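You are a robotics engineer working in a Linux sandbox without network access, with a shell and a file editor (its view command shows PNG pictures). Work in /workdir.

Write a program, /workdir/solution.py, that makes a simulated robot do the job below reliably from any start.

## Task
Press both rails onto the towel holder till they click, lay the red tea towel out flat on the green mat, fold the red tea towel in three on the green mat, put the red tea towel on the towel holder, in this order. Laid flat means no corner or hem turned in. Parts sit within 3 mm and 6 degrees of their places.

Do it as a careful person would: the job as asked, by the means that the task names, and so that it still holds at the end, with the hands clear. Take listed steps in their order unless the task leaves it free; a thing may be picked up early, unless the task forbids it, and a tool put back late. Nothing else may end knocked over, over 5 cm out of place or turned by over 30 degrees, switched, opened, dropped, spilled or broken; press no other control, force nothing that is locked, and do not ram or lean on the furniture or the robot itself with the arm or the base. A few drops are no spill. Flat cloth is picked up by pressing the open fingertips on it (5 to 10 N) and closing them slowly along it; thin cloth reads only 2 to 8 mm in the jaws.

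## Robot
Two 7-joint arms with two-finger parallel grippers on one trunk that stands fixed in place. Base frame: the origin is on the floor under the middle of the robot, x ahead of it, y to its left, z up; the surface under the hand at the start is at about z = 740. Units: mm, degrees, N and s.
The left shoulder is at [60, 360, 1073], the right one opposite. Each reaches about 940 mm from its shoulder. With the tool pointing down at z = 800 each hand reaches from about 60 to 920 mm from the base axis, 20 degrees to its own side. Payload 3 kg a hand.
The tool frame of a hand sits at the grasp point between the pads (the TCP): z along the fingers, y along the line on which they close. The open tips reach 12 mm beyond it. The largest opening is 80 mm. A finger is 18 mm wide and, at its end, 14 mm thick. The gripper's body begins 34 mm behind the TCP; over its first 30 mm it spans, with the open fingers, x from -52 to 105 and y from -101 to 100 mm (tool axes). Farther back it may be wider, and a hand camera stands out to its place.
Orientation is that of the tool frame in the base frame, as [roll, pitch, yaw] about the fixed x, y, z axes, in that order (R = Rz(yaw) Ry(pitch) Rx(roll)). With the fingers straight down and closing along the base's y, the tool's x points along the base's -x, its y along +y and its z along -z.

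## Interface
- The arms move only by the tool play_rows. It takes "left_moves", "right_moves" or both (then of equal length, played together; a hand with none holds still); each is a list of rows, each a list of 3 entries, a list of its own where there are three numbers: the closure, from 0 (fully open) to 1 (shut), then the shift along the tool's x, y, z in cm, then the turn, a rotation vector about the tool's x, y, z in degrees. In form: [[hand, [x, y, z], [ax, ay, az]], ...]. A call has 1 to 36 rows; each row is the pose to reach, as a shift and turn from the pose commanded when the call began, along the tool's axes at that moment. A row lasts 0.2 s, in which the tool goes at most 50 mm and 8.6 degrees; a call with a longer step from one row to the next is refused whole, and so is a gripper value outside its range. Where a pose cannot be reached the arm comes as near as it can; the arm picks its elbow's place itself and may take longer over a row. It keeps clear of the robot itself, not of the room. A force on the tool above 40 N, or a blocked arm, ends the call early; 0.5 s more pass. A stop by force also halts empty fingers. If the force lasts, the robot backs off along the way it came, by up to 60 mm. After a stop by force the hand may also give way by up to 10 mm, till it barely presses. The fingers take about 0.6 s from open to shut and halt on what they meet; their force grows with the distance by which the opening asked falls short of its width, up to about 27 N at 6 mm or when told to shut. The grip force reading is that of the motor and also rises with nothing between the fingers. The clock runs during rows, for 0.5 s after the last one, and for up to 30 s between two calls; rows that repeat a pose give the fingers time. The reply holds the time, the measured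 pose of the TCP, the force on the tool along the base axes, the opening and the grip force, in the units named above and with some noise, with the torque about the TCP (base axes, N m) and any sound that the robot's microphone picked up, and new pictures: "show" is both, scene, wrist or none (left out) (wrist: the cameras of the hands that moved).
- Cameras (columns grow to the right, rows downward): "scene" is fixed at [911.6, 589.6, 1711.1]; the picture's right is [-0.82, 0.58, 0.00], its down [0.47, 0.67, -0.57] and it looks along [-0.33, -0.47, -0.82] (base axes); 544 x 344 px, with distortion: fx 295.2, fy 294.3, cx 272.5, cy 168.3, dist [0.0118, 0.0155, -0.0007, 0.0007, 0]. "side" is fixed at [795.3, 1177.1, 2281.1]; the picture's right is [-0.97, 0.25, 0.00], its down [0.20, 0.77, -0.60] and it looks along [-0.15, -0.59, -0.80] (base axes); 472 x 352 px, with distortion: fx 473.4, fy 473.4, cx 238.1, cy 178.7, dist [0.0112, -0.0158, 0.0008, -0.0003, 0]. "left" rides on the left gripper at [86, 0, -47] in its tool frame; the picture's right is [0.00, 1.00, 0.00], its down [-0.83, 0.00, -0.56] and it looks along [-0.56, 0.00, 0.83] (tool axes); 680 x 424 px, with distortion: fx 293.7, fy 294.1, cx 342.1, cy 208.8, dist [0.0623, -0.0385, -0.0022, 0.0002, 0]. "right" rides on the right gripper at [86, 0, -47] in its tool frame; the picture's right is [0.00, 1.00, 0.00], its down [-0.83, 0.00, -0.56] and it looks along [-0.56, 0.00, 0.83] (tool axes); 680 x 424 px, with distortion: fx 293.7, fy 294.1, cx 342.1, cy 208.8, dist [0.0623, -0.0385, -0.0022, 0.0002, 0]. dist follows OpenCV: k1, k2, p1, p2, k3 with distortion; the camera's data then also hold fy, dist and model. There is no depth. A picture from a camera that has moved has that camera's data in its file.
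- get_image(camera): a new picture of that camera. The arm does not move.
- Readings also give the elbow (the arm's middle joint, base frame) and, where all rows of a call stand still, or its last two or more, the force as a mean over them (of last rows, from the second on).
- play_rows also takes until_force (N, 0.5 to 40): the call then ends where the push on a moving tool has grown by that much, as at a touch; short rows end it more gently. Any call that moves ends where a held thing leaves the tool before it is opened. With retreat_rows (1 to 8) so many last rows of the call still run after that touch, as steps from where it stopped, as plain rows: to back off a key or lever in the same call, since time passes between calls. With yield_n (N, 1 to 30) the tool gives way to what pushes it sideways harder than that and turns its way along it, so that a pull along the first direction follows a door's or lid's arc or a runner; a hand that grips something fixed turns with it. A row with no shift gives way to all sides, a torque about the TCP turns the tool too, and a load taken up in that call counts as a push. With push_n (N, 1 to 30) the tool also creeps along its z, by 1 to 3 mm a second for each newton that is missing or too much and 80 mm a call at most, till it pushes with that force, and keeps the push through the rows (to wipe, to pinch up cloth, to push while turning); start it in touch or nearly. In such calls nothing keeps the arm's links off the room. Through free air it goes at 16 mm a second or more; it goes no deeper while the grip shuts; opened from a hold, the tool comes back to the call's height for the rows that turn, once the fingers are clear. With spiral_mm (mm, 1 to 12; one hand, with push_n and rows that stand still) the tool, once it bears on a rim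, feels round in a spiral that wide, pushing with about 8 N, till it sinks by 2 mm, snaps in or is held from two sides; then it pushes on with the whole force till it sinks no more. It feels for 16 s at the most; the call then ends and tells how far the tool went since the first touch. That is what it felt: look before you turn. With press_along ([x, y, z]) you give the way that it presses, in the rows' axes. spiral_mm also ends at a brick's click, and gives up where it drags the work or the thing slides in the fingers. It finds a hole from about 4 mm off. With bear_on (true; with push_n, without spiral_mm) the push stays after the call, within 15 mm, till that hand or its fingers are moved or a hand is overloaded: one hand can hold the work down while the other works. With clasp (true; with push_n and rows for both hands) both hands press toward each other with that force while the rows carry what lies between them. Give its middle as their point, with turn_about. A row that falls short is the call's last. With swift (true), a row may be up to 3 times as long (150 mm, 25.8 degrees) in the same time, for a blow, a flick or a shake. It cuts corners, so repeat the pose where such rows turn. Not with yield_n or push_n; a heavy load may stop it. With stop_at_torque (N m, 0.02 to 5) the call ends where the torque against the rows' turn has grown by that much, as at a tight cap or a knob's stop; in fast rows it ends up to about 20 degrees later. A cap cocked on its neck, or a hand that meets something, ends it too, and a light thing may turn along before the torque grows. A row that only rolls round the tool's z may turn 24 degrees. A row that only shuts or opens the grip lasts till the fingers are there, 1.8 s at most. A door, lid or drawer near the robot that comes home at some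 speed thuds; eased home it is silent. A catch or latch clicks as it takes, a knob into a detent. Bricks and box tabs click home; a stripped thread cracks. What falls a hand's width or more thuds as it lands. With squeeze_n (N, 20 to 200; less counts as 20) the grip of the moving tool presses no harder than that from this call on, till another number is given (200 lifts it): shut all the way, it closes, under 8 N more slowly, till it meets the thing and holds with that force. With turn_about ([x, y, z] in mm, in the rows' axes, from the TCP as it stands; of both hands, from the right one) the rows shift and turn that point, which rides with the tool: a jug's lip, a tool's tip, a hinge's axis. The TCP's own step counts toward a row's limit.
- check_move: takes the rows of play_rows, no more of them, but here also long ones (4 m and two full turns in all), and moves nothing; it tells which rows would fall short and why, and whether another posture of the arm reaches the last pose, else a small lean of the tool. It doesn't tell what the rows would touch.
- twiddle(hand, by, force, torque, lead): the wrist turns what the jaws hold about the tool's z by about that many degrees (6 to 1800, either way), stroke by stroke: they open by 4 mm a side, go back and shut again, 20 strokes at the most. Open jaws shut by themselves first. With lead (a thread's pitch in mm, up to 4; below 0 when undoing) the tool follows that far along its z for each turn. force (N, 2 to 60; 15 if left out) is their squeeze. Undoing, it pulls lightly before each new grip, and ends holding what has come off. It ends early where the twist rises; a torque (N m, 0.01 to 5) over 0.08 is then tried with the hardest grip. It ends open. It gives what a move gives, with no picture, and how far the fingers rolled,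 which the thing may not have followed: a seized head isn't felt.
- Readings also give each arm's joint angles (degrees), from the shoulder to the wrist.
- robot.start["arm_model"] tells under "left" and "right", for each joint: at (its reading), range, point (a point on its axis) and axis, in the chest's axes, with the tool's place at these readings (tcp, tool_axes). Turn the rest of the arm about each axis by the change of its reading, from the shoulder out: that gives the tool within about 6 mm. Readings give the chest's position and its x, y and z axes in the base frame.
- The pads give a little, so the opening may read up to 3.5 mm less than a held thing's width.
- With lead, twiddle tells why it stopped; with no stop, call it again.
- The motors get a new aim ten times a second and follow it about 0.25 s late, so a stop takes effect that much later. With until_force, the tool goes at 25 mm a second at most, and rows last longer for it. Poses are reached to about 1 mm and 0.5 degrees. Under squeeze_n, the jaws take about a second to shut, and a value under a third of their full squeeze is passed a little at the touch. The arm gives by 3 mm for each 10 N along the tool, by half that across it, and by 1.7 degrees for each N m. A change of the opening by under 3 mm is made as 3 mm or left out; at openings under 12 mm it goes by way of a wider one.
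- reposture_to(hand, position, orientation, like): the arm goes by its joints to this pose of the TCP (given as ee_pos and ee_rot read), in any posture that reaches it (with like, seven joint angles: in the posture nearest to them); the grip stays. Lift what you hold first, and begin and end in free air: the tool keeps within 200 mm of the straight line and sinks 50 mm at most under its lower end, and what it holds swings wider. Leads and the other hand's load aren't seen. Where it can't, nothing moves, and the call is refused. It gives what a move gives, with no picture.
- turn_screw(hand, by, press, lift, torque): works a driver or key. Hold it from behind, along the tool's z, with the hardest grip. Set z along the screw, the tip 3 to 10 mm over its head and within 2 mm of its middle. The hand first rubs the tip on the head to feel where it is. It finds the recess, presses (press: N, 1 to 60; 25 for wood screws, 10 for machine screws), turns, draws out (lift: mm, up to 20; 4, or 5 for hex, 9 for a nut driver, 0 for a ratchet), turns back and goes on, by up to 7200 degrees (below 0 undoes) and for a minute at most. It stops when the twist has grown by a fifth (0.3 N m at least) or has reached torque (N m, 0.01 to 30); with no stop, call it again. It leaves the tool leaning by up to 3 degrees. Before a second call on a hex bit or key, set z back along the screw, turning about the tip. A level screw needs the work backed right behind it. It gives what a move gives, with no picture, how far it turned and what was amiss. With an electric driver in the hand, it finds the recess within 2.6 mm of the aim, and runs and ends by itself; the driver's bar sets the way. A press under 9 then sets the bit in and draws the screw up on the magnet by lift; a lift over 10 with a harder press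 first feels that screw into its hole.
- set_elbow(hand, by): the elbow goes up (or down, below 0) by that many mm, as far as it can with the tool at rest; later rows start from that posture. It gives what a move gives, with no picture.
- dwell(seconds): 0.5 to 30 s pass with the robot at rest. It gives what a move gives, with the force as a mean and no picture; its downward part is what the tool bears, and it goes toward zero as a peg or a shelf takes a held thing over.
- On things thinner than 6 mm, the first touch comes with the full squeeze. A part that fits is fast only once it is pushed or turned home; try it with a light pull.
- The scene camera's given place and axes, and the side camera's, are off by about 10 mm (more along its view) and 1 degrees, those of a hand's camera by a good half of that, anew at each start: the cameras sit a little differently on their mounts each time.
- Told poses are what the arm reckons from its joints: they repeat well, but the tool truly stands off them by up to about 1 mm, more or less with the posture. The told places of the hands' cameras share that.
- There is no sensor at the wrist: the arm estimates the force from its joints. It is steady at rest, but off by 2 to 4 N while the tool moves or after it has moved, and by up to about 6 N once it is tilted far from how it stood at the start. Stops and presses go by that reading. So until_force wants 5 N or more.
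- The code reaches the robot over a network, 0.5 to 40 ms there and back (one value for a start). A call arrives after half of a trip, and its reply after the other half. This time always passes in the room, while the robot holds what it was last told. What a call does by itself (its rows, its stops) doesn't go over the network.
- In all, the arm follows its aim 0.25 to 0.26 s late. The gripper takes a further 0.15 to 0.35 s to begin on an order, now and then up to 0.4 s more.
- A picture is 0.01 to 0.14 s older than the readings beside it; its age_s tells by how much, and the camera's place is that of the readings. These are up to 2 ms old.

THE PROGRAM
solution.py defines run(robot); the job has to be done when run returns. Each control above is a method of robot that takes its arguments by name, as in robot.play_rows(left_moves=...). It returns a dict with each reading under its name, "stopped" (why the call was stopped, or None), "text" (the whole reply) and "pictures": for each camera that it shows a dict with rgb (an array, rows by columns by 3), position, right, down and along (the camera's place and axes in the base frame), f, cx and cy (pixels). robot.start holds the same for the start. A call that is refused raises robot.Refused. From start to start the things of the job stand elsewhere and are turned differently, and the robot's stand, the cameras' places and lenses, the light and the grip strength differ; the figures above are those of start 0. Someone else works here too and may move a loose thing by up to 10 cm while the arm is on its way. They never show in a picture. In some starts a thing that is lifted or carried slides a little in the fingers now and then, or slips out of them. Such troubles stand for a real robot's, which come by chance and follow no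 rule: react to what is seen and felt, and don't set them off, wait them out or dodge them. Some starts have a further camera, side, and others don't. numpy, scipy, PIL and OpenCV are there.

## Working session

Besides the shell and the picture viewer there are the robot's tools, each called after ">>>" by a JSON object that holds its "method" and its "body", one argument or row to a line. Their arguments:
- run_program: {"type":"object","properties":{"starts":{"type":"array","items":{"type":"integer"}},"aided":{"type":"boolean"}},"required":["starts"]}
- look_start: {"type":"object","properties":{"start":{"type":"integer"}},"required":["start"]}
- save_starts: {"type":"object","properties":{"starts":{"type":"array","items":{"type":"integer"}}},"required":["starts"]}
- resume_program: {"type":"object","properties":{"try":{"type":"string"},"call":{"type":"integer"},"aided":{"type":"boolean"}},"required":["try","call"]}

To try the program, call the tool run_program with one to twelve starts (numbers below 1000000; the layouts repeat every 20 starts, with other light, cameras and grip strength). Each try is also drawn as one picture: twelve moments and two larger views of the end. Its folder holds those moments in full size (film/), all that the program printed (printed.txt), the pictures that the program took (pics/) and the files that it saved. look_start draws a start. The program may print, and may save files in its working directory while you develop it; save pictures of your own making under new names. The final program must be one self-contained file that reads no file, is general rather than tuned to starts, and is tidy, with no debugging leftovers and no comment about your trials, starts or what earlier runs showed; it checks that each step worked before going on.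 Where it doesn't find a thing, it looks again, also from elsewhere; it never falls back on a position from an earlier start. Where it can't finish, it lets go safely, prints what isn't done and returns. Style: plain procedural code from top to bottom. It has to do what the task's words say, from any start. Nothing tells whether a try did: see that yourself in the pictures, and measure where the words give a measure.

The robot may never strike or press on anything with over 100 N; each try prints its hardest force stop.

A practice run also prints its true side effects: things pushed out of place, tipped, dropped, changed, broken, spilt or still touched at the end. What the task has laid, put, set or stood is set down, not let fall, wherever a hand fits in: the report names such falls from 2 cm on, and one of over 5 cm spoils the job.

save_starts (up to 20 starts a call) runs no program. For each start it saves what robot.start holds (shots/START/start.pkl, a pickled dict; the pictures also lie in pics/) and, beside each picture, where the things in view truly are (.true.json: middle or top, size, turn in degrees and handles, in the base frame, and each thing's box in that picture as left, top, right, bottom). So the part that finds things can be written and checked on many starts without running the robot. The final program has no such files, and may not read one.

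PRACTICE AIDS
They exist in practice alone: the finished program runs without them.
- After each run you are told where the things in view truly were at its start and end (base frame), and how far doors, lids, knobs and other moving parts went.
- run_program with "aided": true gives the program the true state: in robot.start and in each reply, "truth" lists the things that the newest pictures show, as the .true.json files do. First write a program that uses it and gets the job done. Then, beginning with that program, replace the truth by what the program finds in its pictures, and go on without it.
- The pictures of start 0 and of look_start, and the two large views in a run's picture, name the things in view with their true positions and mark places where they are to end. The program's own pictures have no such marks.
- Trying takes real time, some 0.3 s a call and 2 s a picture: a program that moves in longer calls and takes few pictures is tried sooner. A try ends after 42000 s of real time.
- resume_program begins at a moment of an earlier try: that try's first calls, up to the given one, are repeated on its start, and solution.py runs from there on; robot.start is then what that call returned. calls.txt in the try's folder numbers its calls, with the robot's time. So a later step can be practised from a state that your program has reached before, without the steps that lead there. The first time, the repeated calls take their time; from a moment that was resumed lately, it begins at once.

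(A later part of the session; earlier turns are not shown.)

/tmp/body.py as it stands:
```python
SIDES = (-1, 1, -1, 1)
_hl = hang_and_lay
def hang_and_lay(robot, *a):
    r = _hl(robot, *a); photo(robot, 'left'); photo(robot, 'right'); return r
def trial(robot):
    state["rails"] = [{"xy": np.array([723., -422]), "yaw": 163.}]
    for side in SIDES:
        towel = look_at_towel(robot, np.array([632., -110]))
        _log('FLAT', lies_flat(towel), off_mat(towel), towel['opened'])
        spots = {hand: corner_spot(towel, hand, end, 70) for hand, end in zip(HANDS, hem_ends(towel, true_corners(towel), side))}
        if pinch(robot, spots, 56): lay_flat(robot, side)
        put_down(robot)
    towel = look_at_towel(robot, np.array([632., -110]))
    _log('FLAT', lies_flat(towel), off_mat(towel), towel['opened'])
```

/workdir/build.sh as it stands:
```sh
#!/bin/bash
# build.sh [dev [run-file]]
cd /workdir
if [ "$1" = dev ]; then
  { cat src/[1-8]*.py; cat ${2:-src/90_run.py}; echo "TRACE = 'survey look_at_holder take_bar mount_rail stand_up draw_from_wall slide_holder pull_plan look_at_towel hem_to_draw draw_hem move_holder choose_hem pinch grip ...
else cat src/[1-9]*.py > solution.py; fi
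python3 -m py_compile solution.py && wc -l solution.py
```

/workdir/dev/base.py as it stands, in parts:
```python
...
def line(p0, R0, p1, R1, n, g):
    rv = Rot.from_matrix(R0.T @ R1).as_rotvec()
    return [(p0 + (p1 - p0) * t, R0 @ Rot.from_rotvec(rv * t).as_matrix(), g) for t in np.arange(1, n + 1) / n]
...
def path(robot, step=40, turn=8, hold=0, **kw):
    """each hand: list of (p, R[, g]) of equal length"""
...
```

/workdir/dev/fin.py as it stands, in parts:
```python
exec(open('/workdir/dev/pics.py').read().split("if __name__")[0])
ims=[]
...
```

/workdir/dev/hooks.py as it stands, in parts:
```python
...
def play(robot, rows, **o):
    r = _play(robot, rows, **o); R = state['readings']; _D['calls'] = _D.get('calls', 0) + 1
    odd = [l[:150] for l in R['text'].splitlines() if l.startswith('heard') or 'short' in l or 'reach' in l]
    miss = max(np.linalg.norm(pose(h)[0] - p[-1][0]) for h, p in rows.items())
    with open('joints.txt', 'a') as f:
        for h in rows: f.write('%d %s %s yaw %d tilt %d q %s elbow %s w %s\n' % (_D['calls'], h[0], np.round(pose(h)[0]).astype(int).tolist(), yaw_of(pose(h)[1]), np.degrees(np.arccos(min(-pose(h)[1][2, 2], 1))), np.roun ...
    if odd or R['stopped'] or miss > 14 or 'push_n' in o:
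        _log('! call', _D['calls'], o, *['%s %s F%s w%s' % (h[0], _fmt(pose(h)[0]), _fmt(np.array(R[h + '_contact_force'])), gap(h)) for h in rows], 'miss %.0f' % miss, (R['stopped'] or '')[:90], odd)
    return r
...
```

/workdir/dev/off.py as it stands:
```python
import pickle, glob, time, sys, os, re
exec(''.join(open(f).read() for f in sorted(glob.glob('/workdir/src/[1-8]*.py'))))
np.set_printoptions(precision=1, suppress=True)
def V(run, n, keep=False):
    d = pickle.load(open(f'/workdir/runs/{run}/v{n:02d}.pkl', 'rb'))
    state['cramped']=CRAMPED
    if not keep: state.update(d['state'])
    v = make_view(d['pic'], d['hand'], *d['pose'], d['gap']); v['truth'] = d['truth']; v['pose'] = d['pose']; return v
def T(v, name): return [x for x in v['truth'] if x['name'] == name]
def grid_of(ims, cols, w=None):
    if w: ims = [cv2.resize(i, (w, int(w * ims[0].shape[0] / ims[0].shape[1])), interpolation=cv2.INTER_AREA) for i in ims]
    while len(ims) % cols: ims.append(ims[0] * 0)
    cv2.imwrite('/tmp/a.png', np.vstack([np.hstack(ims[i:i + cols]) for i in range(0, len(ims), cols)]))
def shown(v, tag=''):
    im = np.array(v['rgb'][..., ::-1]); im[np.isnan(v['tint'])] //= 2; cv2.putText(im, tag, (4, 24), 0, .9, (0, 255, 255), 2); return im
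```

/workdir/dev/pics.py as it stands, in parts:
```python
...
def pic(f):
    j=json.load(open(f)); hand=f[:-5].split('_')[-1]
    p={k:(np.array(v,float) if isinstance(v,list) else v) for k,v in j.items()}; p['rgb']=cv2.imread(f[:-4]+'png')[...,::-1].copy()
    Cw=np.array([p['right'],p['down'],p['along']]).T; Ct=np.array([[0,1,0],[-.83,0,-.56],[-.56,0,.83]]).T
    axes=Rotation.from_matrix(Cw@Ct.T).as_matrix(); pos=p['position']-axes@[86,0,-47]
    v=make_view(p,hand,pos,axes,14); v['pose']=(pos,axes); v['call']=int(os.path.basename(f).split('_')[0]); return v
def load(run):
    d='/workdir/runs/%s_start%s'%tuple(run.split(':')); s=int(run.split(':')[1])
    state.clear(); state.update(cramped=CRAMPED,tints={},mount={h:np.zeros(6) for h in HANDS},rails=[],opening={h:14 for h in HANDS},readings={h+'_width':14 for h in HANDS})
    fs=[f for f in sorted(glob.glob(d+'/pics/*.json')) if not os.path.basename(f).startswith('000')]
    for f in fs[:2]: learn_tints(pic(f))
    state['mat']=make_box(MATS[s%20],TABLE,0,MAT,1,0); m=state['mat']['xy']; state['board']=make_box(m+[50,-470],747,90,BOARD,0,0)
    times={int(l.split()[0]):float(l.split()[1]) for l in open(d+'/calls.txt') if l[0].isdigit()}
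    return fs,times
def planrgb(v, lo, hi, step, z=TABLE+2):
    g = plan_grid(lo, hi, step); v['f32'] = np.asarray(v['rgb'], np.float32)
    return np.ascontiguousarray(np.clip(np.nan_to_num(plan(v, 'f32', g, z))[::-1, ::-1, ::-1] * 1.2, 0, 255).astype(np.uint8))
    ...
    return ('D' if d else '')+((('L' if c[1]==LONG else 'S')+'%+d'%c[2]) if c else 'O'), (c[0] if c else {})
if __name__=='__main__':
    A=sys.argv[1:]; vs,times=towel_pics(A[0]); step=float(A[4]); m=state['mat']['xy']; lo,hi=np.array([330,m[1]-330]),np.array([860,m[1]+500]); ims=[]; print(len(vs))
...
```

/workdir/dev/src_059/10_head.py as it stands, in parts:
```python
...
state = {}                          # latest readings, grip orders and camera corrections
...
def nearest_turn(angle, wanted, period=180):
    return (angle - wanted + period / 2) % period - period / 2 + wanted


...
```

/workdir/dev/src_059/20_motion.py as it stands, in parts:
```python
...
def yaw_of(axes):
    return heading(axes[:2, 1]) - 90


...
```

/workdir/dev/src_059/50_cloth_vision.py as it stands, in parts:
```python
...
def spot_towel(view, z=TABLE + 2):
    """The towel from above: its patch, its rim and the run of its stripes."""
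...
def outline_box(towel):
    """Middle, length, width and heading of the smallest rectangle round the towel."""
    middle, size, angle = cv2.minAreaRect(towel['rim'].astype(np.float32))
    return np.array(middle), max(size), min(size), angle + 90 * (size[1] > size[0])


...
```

View /tmp/c1.png

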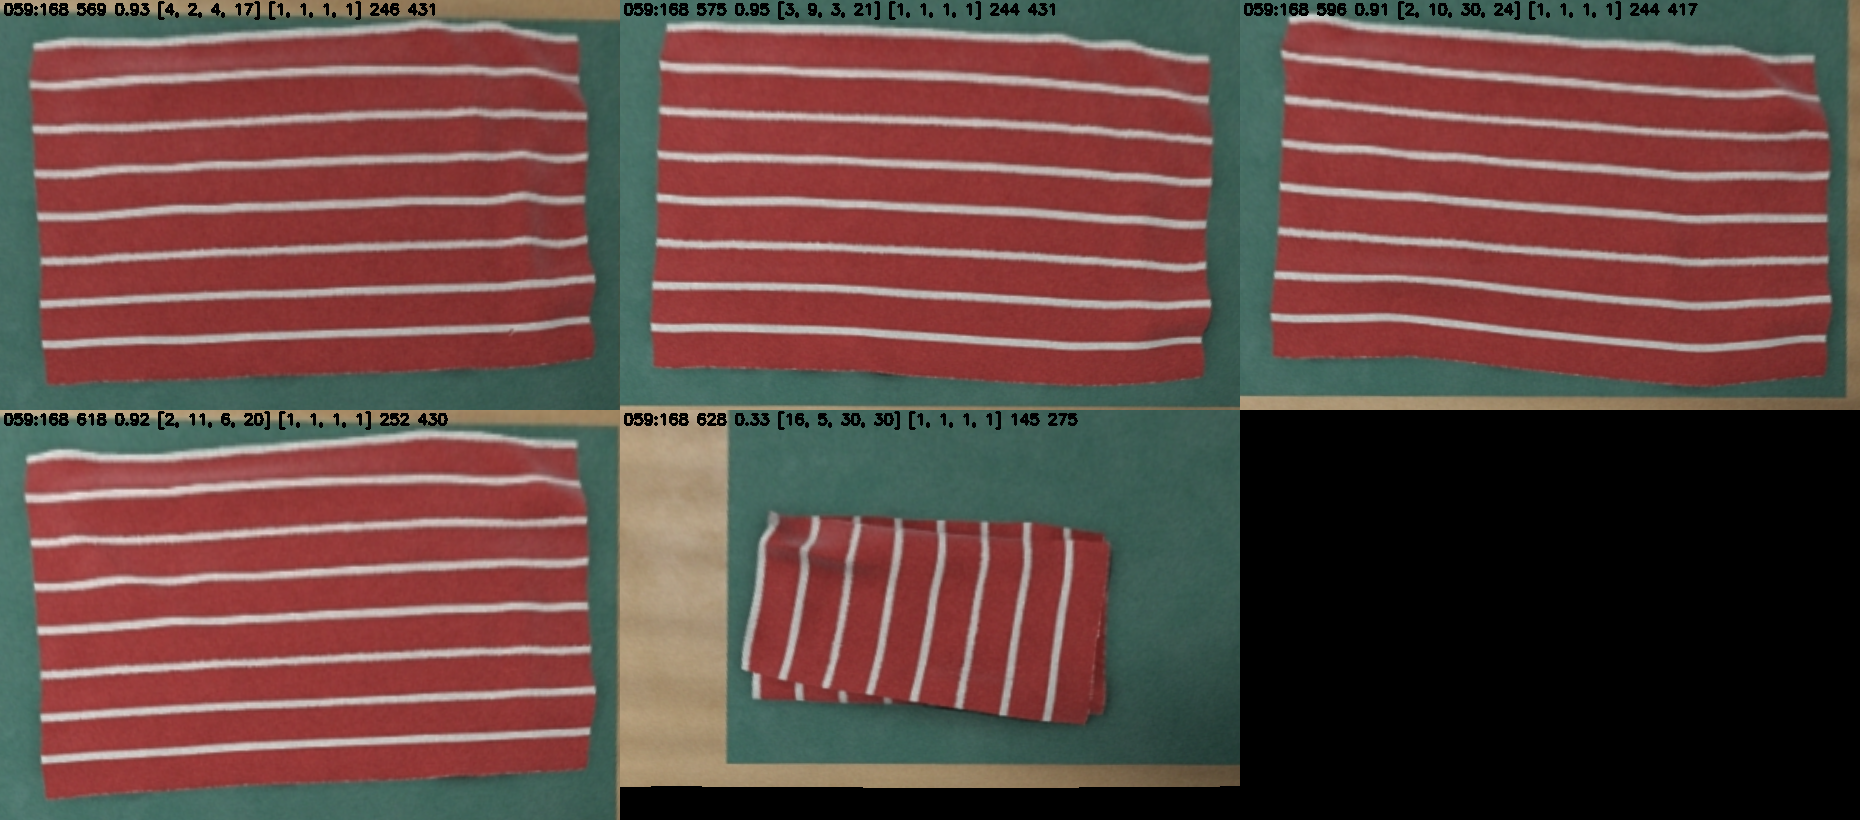

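View /tmp/b169.png

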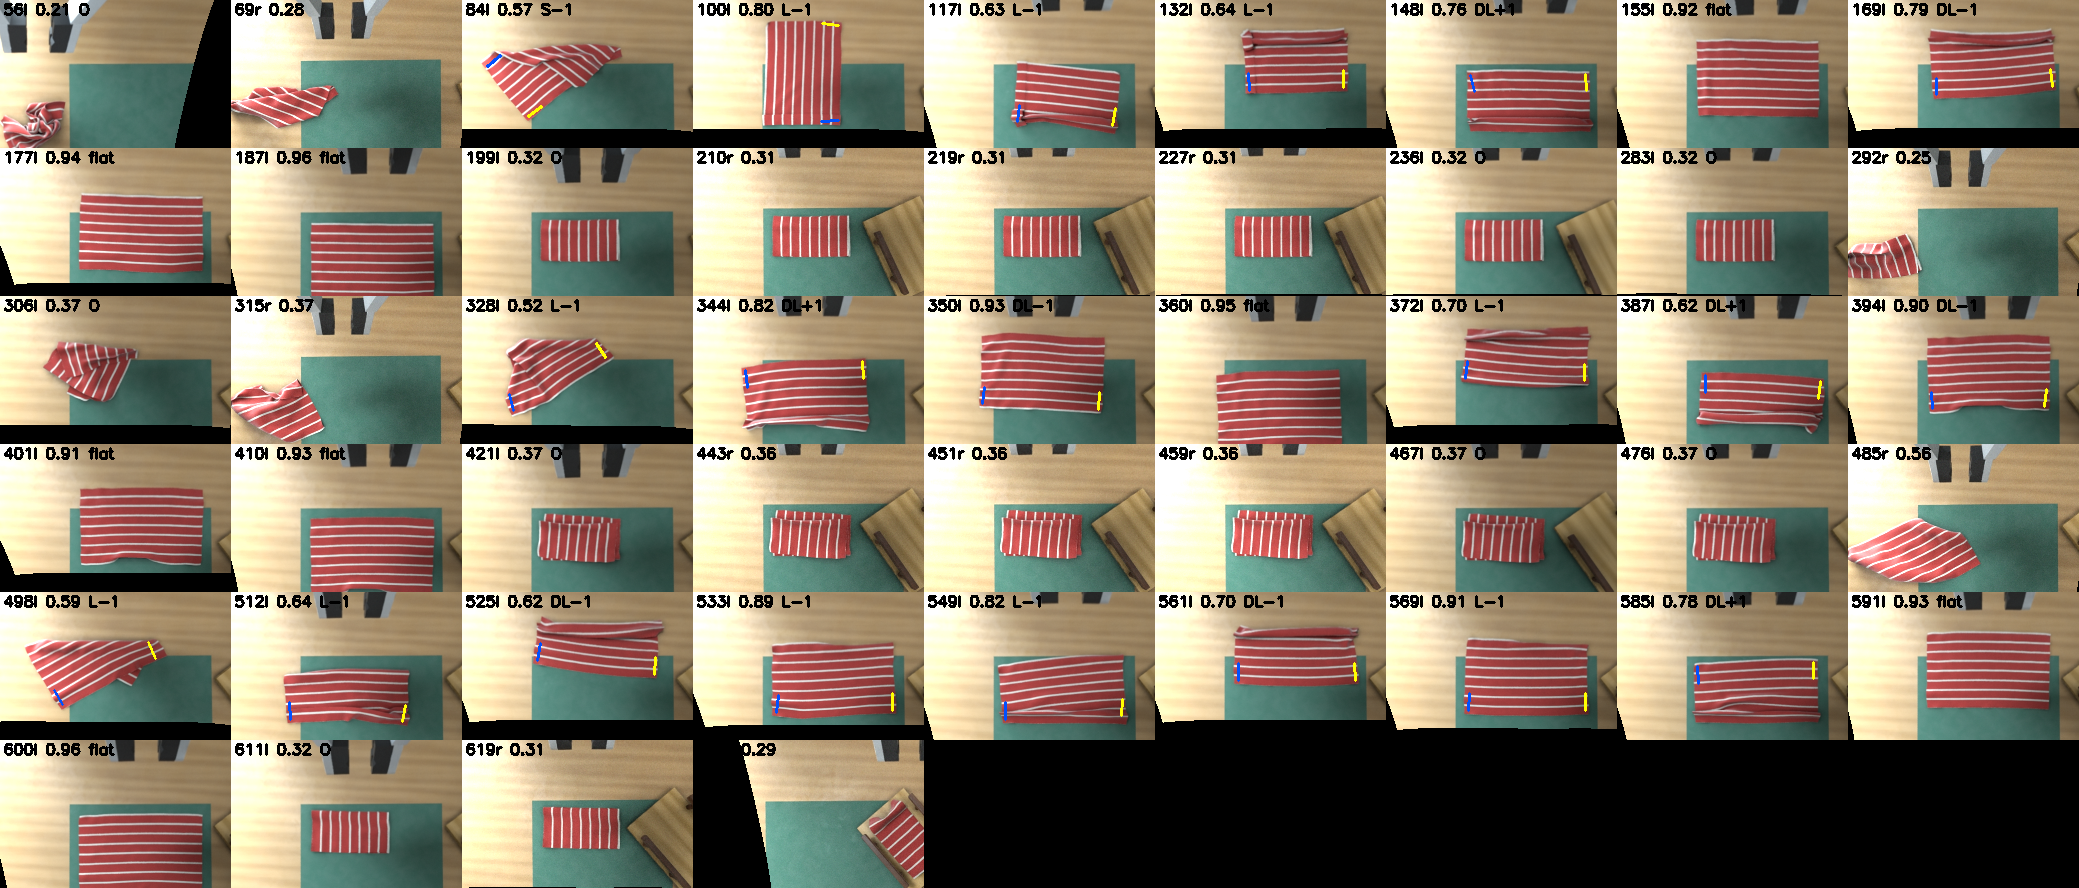

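View /tmp/b171.png

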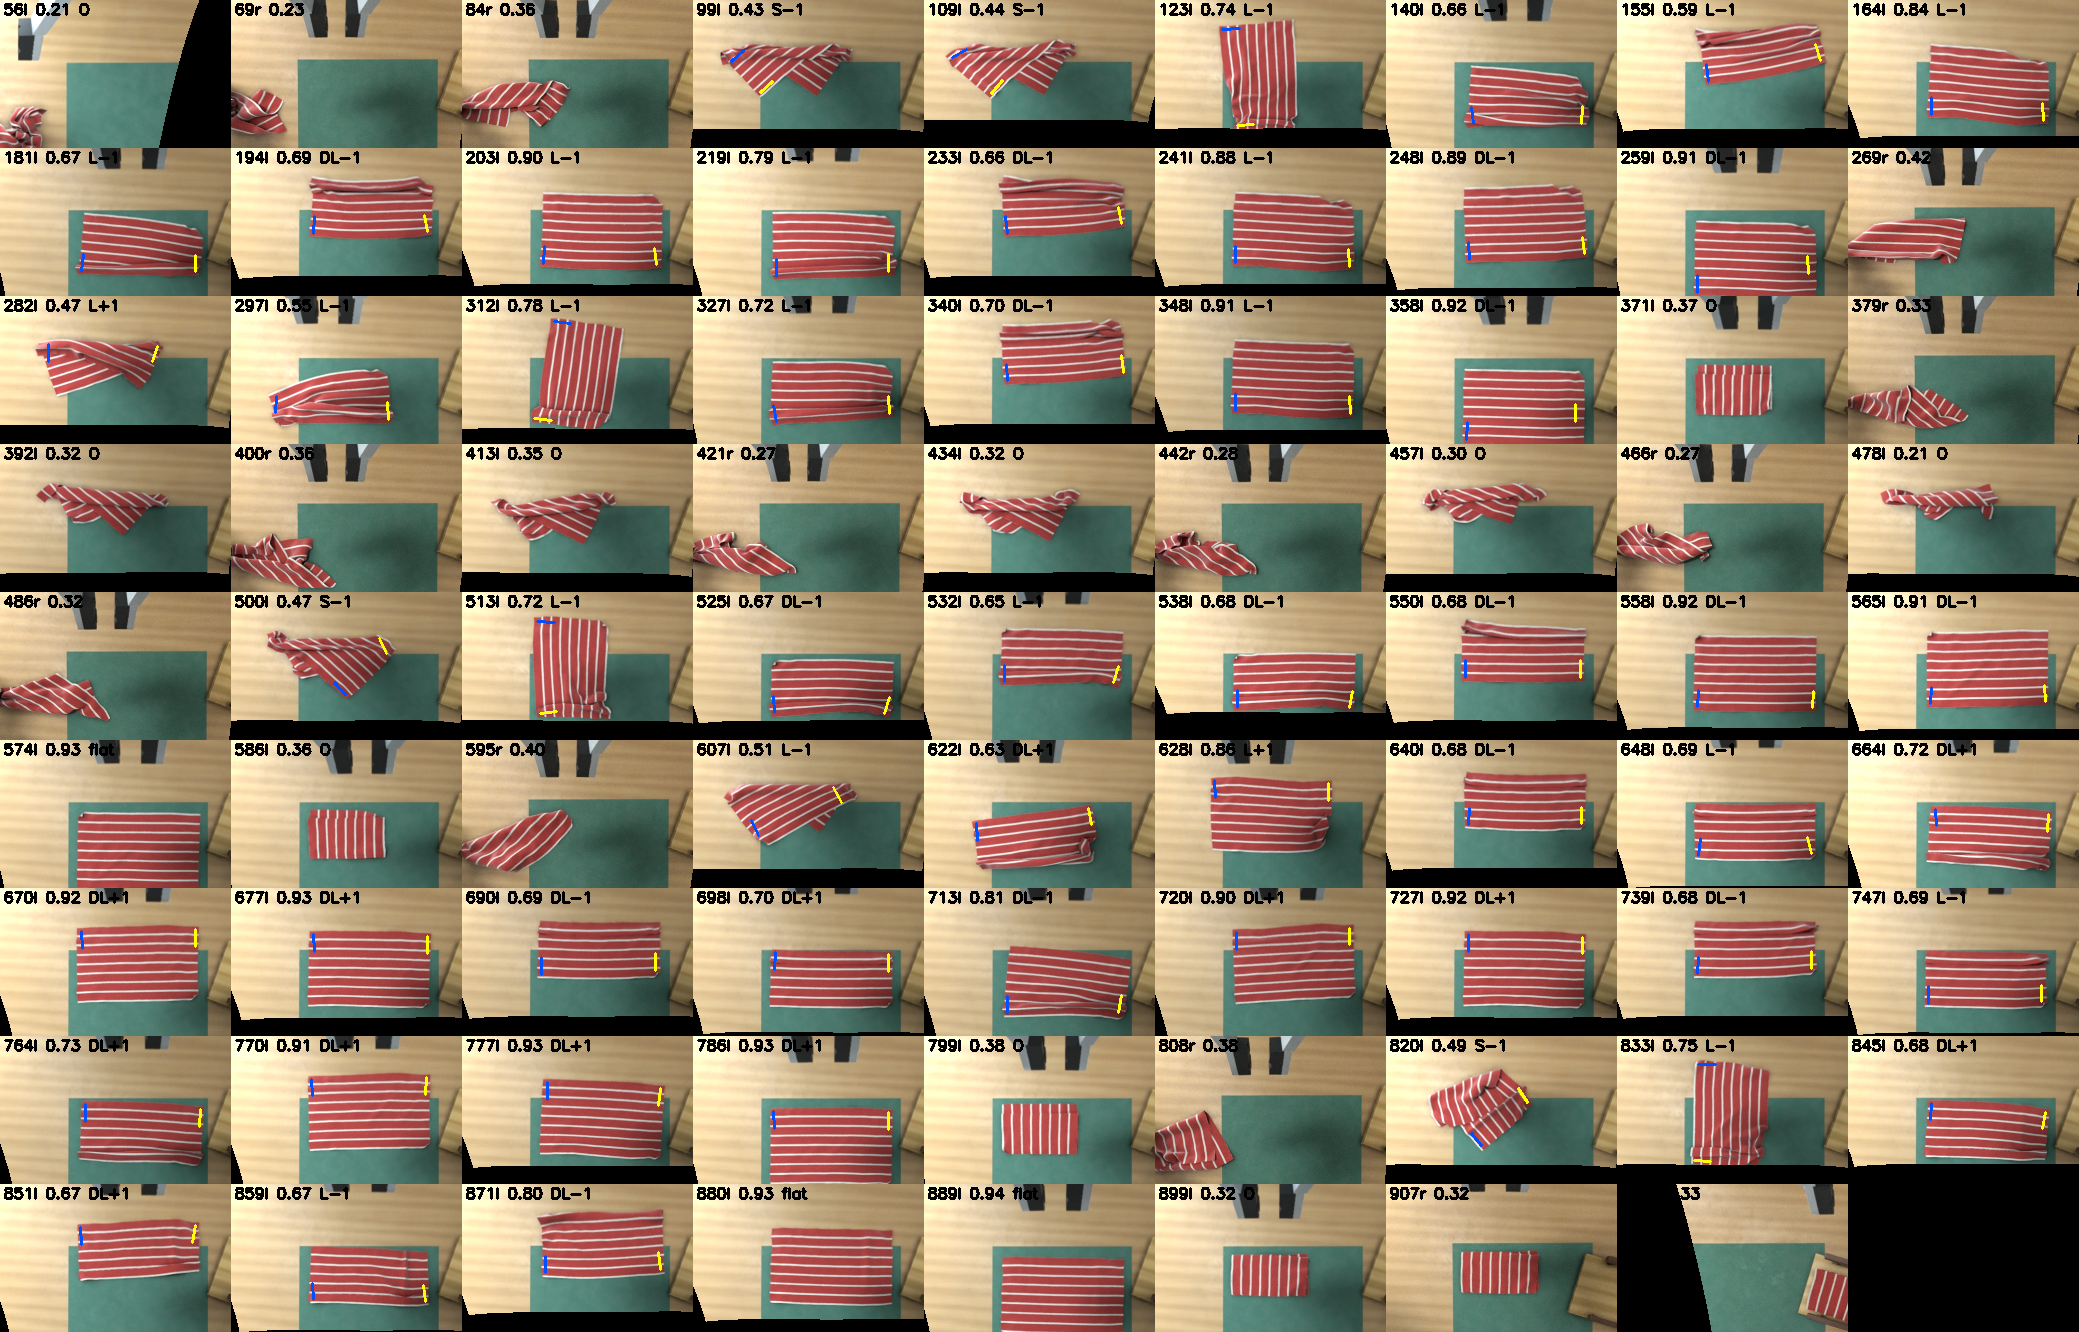

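```bash
cd /workdir; sed -n '196,240p' runs/059_start169/calls.txt | tr '\n' ';' | cut -c1-2000; echo; head -3 runs/059_start169/calls.txt; ls runs/059_start169/pics | grep json | tr '\n' ' ' | cut -c1-1400; cat > /tmp/d.py <<'E'
exec(open('/workdir/dev/pics.py').read().split("if __name__")[0])
fs,times=load('059:169'); ims=[]
for f in fs:
    c=int(os.path.basename(f).split('_')[0])
    if 198<c<240 or 440<c<470 or c>610:
        v=pic(f); im=v['rgb'][...,::-1].copy(); cv2.putText(im,'%d %s %s'%(c,v['hand'],v['pose'][0].round()),(3,20),0,.7,(0,0,0),2); ims.append(cv2.resize(im,None,fx=.7,fy=.7))
grid_of(ims,4)
E
python3 /tmp/d.py
```

```text
196 436.4 s get_image;197 439.8 s play_rows;198 442.8 s play_rows;199 451.6 s play_rows;200 453.1 s play_rows;201 458.8 s play_rows;202 458.8 s get_image;203 460.1 s play_rows;204 460.1 s get_image;205 461.2 s play_rows;206 461.2 s get_image;207 464.5 s play_rows;208 464.5 s get_image;209 465.4 s play_rows;210 467.1 s play_rows;211 468.4 s play_rows;212 470.4 s play_rows;213 472.7 s play_rows;214 473.8 s play_rows;215 475.9 s play_rows;216 475.9 s get_image;217 476.9 s play_rows;218 478.6 s play_rows;219 479.8 s play_rows;220 481.7 s play_rows;221 483.6 s play_rows;222 485.6 s play_rows;223 486.7 s play_rows;224 490.0 s play_rows;225 490.0 s get_image;226 495.9 s play_rows;227 498.9 s play_rows;228 501.3 s play_rows;229 502.8 s play_rows;230 508.5 s play_rows;231 508.5 s get_image;232 514.3 s play_rows;233 517.4 s play_rows;234 520.5 s play_rows;235 522.0 s play_rows;236 527.8 s play_rows;237 527.8 s get_image;238 531.9 s play_rows;239 533.4 s set_elbow;240 533.4 s get_image;

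1 2.0 s play_rows
2 2.0 s get_image
3 2.0 s get_image
000_left.json 000_right.json 000_scene.json 000_side.json 002_left.json 003_right.json 006_left.json 007_right.json 009_left.json 010_right.json 013_right.json 015_right.json 027_right.json 029_right.json 041_right.json 051_right.json 053_left.json 056_left.json 069_right.json 084_left.json 100_left.json 115_left.json 117_left.json 132_left.json 146_left.json 148_left.json 155_left.json 169_left.json 175_left.json 177_left.json 185_left.json 187_left.json 199_left.json 208_right.json 210_right.json 219_right.json 227_right.json 236_left.json 243_right.json 245_right.json 247_right.json 249_right.json 257_right.json 267_right.json 273_right.json 280_right.json 283_left.json 292_right.json 306_left.json 315_right.json 328_left.json 342_left.json 344_left.json 350_left.json 358_left.json 360_left.json 372_left.json 385_left.json 387_left.json 394_left.json 401_left.json 408_left.json 410_left.json 421_left.json 428_right.json 434_right.json 440_right.json 443_right.json 451_right.json 459_right.json 467_left.json 474_right.json 476_left.json 485_right.json 498_left.json 510_left.json 512_left.json 525_left.json 531_left.json 533_left.json 547_left.json 549_left.json 561_left.json 567_left.json 569_left.json 583_left.json 585_left.json 591_left.json 598_left.json 600_left.json 611_left.json 617_right.json 619_right.json 631_right.json 633_right.json 
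```

View /tmp/a.png

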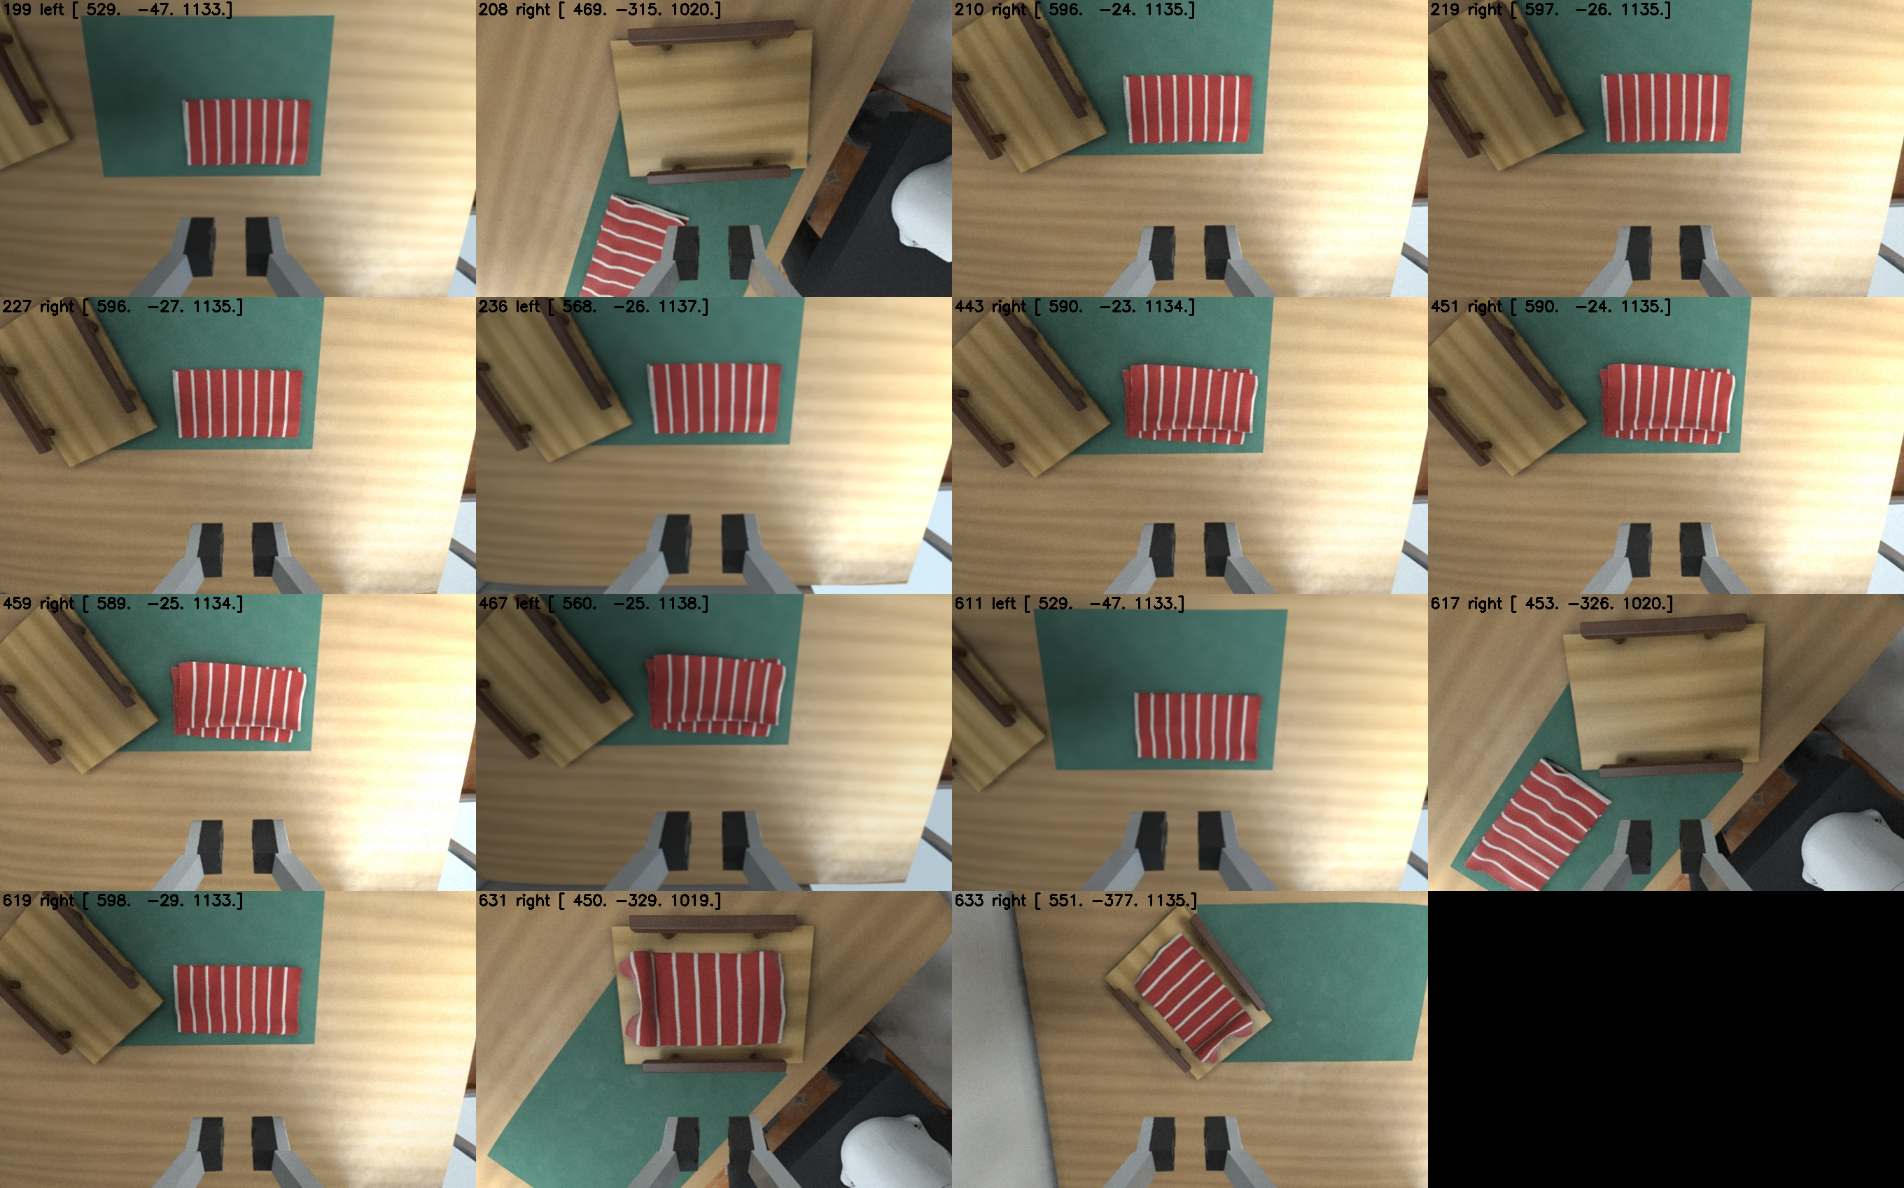

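```bash
cd /workdir; cat > /tmp/f.py <<'E'
exec(open('/workdir/dev/pics.py').read().split("if __name__")[0])
ims=[]
for run in sys.argv[1:]:
    fs,times=load(run); last=None
    for f in fs:
        if not f.endswith('left.json'): continue
        w=pic(f)
        if not(abs(nearest_turn(yaw_of(w['pose'][1]),0,360))<8 and w['call']>25 and w['position'][2]>1100): continue
        u=spot_towel(w)
        if last and u and last['opened']>0.88 and u['opened']<0.42:
            m=state['mat']['xy']; c=m+[np.clip(520-m[0],-70,50),80]; hem=c[0]+75
            im=planrgb(w,c-[120,165],c+[140,165],0.9)[:286,:364].copy(); b=outline_box(u)
            for d,col in ((0,(255,0,0)),(150,(0,255,255))): y=int((c[0]+140-(hem-d))/0.9); cv2.line(im,(0,y),(25,y),col,2); cv2.line(im,(340,y),(364,y),col,2)
            cv2.putText(im,'%s %d B%d far%+d near%+d'%(run,w['call'],b[2],u['rim'][:,0].max()-hem,u['rim'][:,0].min()-hem),(3,14),0,.5,(0,0,0),2); ims.append(im)
        last=u
grid_of(ims,5)
E
python3 /tmp/f.py $(for s in $(seq 160 171); do echo 059:$s; done)
```

```text
(no output)
```

View /tmp/a.png

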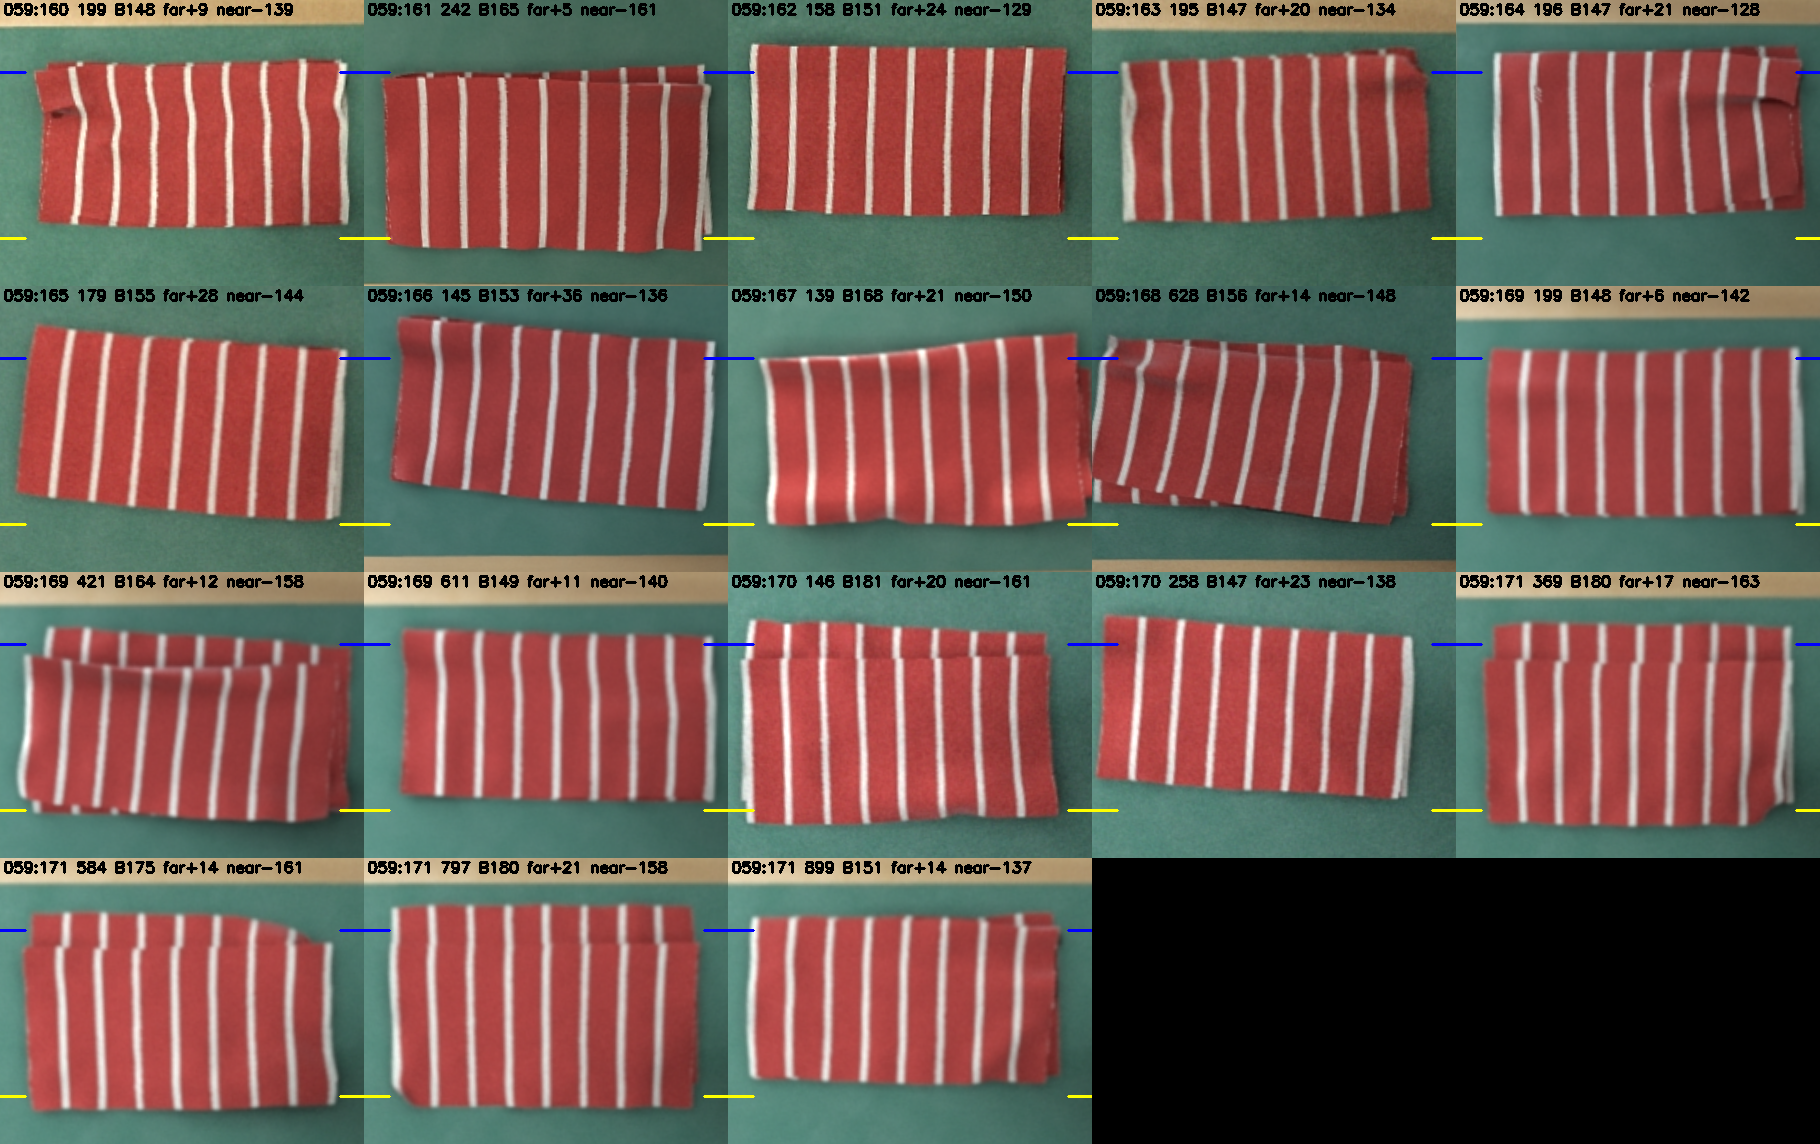

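```bash
cd /workdir; ls -t dev | head -70 | tr '\n' ' '; echo; for f in $(ls -tr runs/*/solution.py | awk -F/ '{split($2,a,"_"); if(!(a[1] in s)){s[a[1]]=1; print}}'); do h=$(sed -n '/^def lay_end/,/^def carry_stack/p' $f | md5sum | cut -c1-6); echo -n "$(echo $f | cut -d/ -f2):$h "; done; echo; grep -l "lay_end" dev/*.py
```

```text
fl.py fin.py src_059 plans.py hard.py rej.py exp_stats.py solution_057.py exp_lay.py lays2.py src_056 src_055 src_054 src_050 src_045 src_044 src_020 src_013 pics.py off.py neat.py story.py choose.py stack.py spans.py rough.py towels.py body_lay.py hooks.py body_press.py persist.py laystats.py close.py corpus.py lays.py landed.py cells.py fake.py mk.py edit.py strip.py body_film.py body_plough1.py body_carry.py body_seat.py body_pull.py body_rub.py body_push_carry.py layouts.py allv.py body_catch.py body_carry_along.py body_carry_across.py carry_view.py short.sh peeks.py after.py base.py cam.py mont2.py mont.py 
002_start0:d41d8c 003_start0:d41d8c 004_start2:d41d8c 005_start7:d41d8c 006_start7:d41d8c 007_start1:d41d8c 008_start7:d41d8c 009_start7:d41d8c 010_start7:d41d8c 011_start7:d41d8c 012_start5:d41d8c 013_start0:d41d8c 014_start14:d41d8c 015_start14:d41d8c 016_start14:d41d8c 017_start14:d41d8c 018_start14:d41d8c 019_start5:d41d8c 020_start25:d41d8c 021_start14:d41d8c 022_start14:d41d8c 023_start14:d41d8c 024_start14:d41d8c 025_start14:d41d8c 026_start14:d41d8c 027_start14:d41d8c 028_start14:d41d8c 029_start14:d41d8c 030_start14:d41d8c 031_start14:d41d8c 032_start14:d41d8c 033_start14:d41d8c 034_start14:13ae07 035_start14:13ae07 036_start14:13ae07 037_start14:13ae07 038_start14:8919f3 039_start14:0602c3 040_start14:0602c3 041_start14:0602c3 042_start14:0602c3 043_start14:0602c3 044_start14:0602c3 045_start58:0602c3 046_start14:0602c3 047_start14:0602c3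 048_start14:0602c3 049_start14:0602c3 050_start71:fa8898 051_start76:fa8898 052_start76:fa8898 053_start14:fa8898 054_start99:fa8898 055_start103:fa8898 056_start139:fa8898 057_start144:fa8898 058_start158:fa8898 059_start165:fa8898 
dev/body_carry.py
dev/solution_057.py
```

```bash
cd /workdir; python3 - <<'E'
import pickle,glob
for d in sorted(glob.glob('runs/05[57]_start*')):
    fs=sorted(glob.glob(d+'/v*.pkl'),key=lambda f:int(f.split('/v')[-1][:-4]))
    if not fs: continue
    p=pickle.load(open(fs[-1],'rb'))
    T=[t for t in p['truth'] or [] if t['name']=='red tea towel']
    if T: print(d[5:],T[0]['top_z'],T[0]['lies_open'],[k for k in T[0] if k not in('name','centre','corners','top_z','own_corners','lies_open','box')])
E
```

```text
055_start101 796.0 0.32 []
055_start103 782.0 0.32 []
055_start104 792.0 0.32 []
055_start105 785.0 0.32 []
055_start107 788.0 0.32 []
055_start109 780.0 0.37 []
055_start111 787.0 0.32 []
055_start112 781.0 0.33 []
055_start115 760.0 0.36 []
055_start116 795.0 0.32 []
055_start117 785.0 0.32 []
055_start118 802.0 0.3 []
057_start140 783.0 0.33 []
057_start141 779.0 0.34 []
057_start142 782.0 0.34 []
057_start143 784.0 0.34 []
057_start144 788.0 0.34 []
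057_start147 789.0 0.31 []
057_start148 44.0 0.34 []
057_start149 778.0 0.33 []
057_start150 781.0 0.34 []
057_start153 788.0 0.35 []
057_start158 780.0 0.34 []
057_start159 779.0 0.46 []
```

```bash
cd /workdir; python3 - <<'E'
import pickle,glob
for d in sorted(glob.glob('runs/05[57]_start*')):
    fs=sorted(glob.glob(d+'/v*.pkl'),key=lambda f:int(f.split('/v')[-1][:-4])); out=[]
    for f in fs[-8:]:
        p=pickle.load(open(f,'rb')); T=[t for t in p['truth'] or [] if t['name']=='red tea towel']
        if T: out.append('%d/%.2f'%(T[0]['top_z'],T[0]['lies_open']))
    print(d[5:],*out)
E
cat dev/body_carry.py; cat dev/mk.py; ls runs/059_start160/film
```

```text
055_start101 758/0.36 758/0.36 758/0.36 758/0.36 758/0.36 758/0.36 796/0.32 796/0.32
055_start103 749/0.99 746/0.99 746/0.99 750/0.35 750/0.35 750/0.35 782/0.32 782/0.32
055_start104 751/0.98 751/0.98 762/0.39 762/0.39 762/0.39 773/0.35 792/0.32 792/0.32
055_start105 747/0.98 747/0.99 747/0.99 761/0.36 761/0.36 761/0.36 785/0.32 785/0.32
055_start107 765/0.74 765/0.74 752/0.98 762/0.35 762/0.35 762/0.35 788/0.32 788/0.32
055_start109 774/0.32 801/0.32 777/0.43 773/0.47 764/0.48 769/0.48 778/0.39 780/0.37
055_start111 759/0.98 753/0.98 753/0.98 760/0.36 760/0.36 760/0.36 787/0.32 787/0.32
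055_start112 751/1.00 751/0.99 751/0.99 762/0.38 762/0.38 762/0.38 781/0.33 781/0.33
055_start115 762/0.75 763/0.76 773/0.76 773/0.76 757/0.99 757/0.99 757/0.99 760/0.36
055_start116 751/0.98 747/1.00 747/1.00 766/0.35 766/0.35 766/0.35 795/0.32 795/0.32
055_start117 755/0.99 755/0.99 753/0.98 755/0.35 755/0.35 755/0.35 785/0.32 785/0.32
055_start118 754/0.98 754/0.98 750/0.99 754/0.33 754/0.33 754/0.33 802/0.30 802/0.30
057_start140 748/1.00 747/1.00 747/1.00 754/0.34 754/0.34 754/0.34 783/0.33 783/0.33
057_start141 752/0.98 751/0.98 763/0.35 763/0.35 763/0.35 763/0.35 779/0.34 779/0.34
057_start142 759/0.97 759/0.97 763/0.36 763/0.36 763/0.36 763/0.36 782/0.34 782/0.34
057_start143 757/0.97 753/1.00 753/1.00 755/0.35 755/0.35 755/0.35 784/0.34 784/0.34
057_start144 751/0.97 748/1.00 748/1.00 757/0.36 757/0.36 757/0.36 788/0.34 788/0.34
057_start147 767/0.77 753/0.99 753/0.99 761/0.34 761/0.34 761/0.34 789/0.31 789/0.31
057_start148 757/0.98 757/0.98 757/0.99 44/0.34 44/0.34 44/0.34 44/0.34 44/0.34
057_start149 750/0.98 750/0.98 759/0.34 759/0.34 759/0.34 759/0.34 778/0.33 778/0.33
057_start150 755/0.97 750/0.98 750/0.98 753/0.34 753/0.34 753/0.34 781/0.34 781/0.34
057_start153 754/0.97 754/0.97 755/0.99 768/0.37 768/0.37 768/0.37 788/0.35 788/0.35
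057_start158 748/1.00 747/1.00 747/1.00 758/0.35 758/0.35 758/0.35 780/0.34 780/0.34
057_start159 793/0.33 780/0.42 786/0.27 781/0.42 796/0.32 788/0.40 786/0.30 779/0.46
_p3 = play
def play(robot, rows, **o):
    r = _p3(robot, rows, **o)
    if _D.get('watch'):
        t = robot.get_image(camera='scene'); _D['calls'] += 1
        T = [x for x in t['truth'] if x['name'] == 'red tea towel']
        _log('   at', _fmt(on_board(pose('right')[0][:2])), pose('right')[0][2], gap('right'), [np.r_[on_board(np.array(c[:2])), c[2]].round().astype(int).tolist() for c in T[0]['own_corners']] if T else None)
    return r
_le = lay_end
def lay_end(*a):
    _D['watch'] = 1; play(a[0], {'right': [pose('right') + (0,)]}); r = _le(*a); _D['watch'] = 0; return r
def trial(robot):
    towel = look_at_towel(robot, np.array([594., -19]), 'right')
    _log(carry_stack(robot, towel))
    look_at_holder(robot)
    towel = look_at_towel(robot, state['board']['xy'], 'right', BOARD_TOP + 6)
    _log(on_board(towel['rim']).min(0), on_board(towel['rim']).max(0), lies_folded(towel))
# mk.py run vNN body.py : builds a dev solution.py that resumes with the state saved at that photo
import sys, pickle, base64, subprocess, re
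run, n, body = sys.argv[1:4]
d = pickle.load(open(f'/workdir/runs/{run}/v{int(n):02d}.pkl', 'rb'))
src = f'''
import pickle, base64
def run(robot):
    state.update(pickle.loads(base64.b64decode({base64.b64encode(pickle.dumps(d['state'])).decode()!r})))
    state['readings'] = robot.start; state.setdefault('popped', False); state.setdefault('clicked', set([1, -1])); state.setdefault('rails', [])
    _D['calls'] = {int(re.search(r'photo v%02d \w+ call (\d+)' % int(n), open(f'/workdir/runs/{run}/log.txt').read()).group(1))}
    trial(robot)
''' + open(body).read()
open('/tmp/resume_run.py', 'w').write(src)
subprocess.run(['/workdir/build.sh', 'dev', '/tmp/resume_run.py'])
print(re.search(r'photo v%02d \w+ call (\d+)' % int(n), open(f'/workdir/runs/{run}/log.txt').read()).group(0))
00_0s.png
01_24s.png
02_40s.png
03_66s.png
04_85s.png
05_115s.png
06_145s.png
07_193s.png
08_236s.png
09_294s.png
10_351s.png
11_435s.png
```

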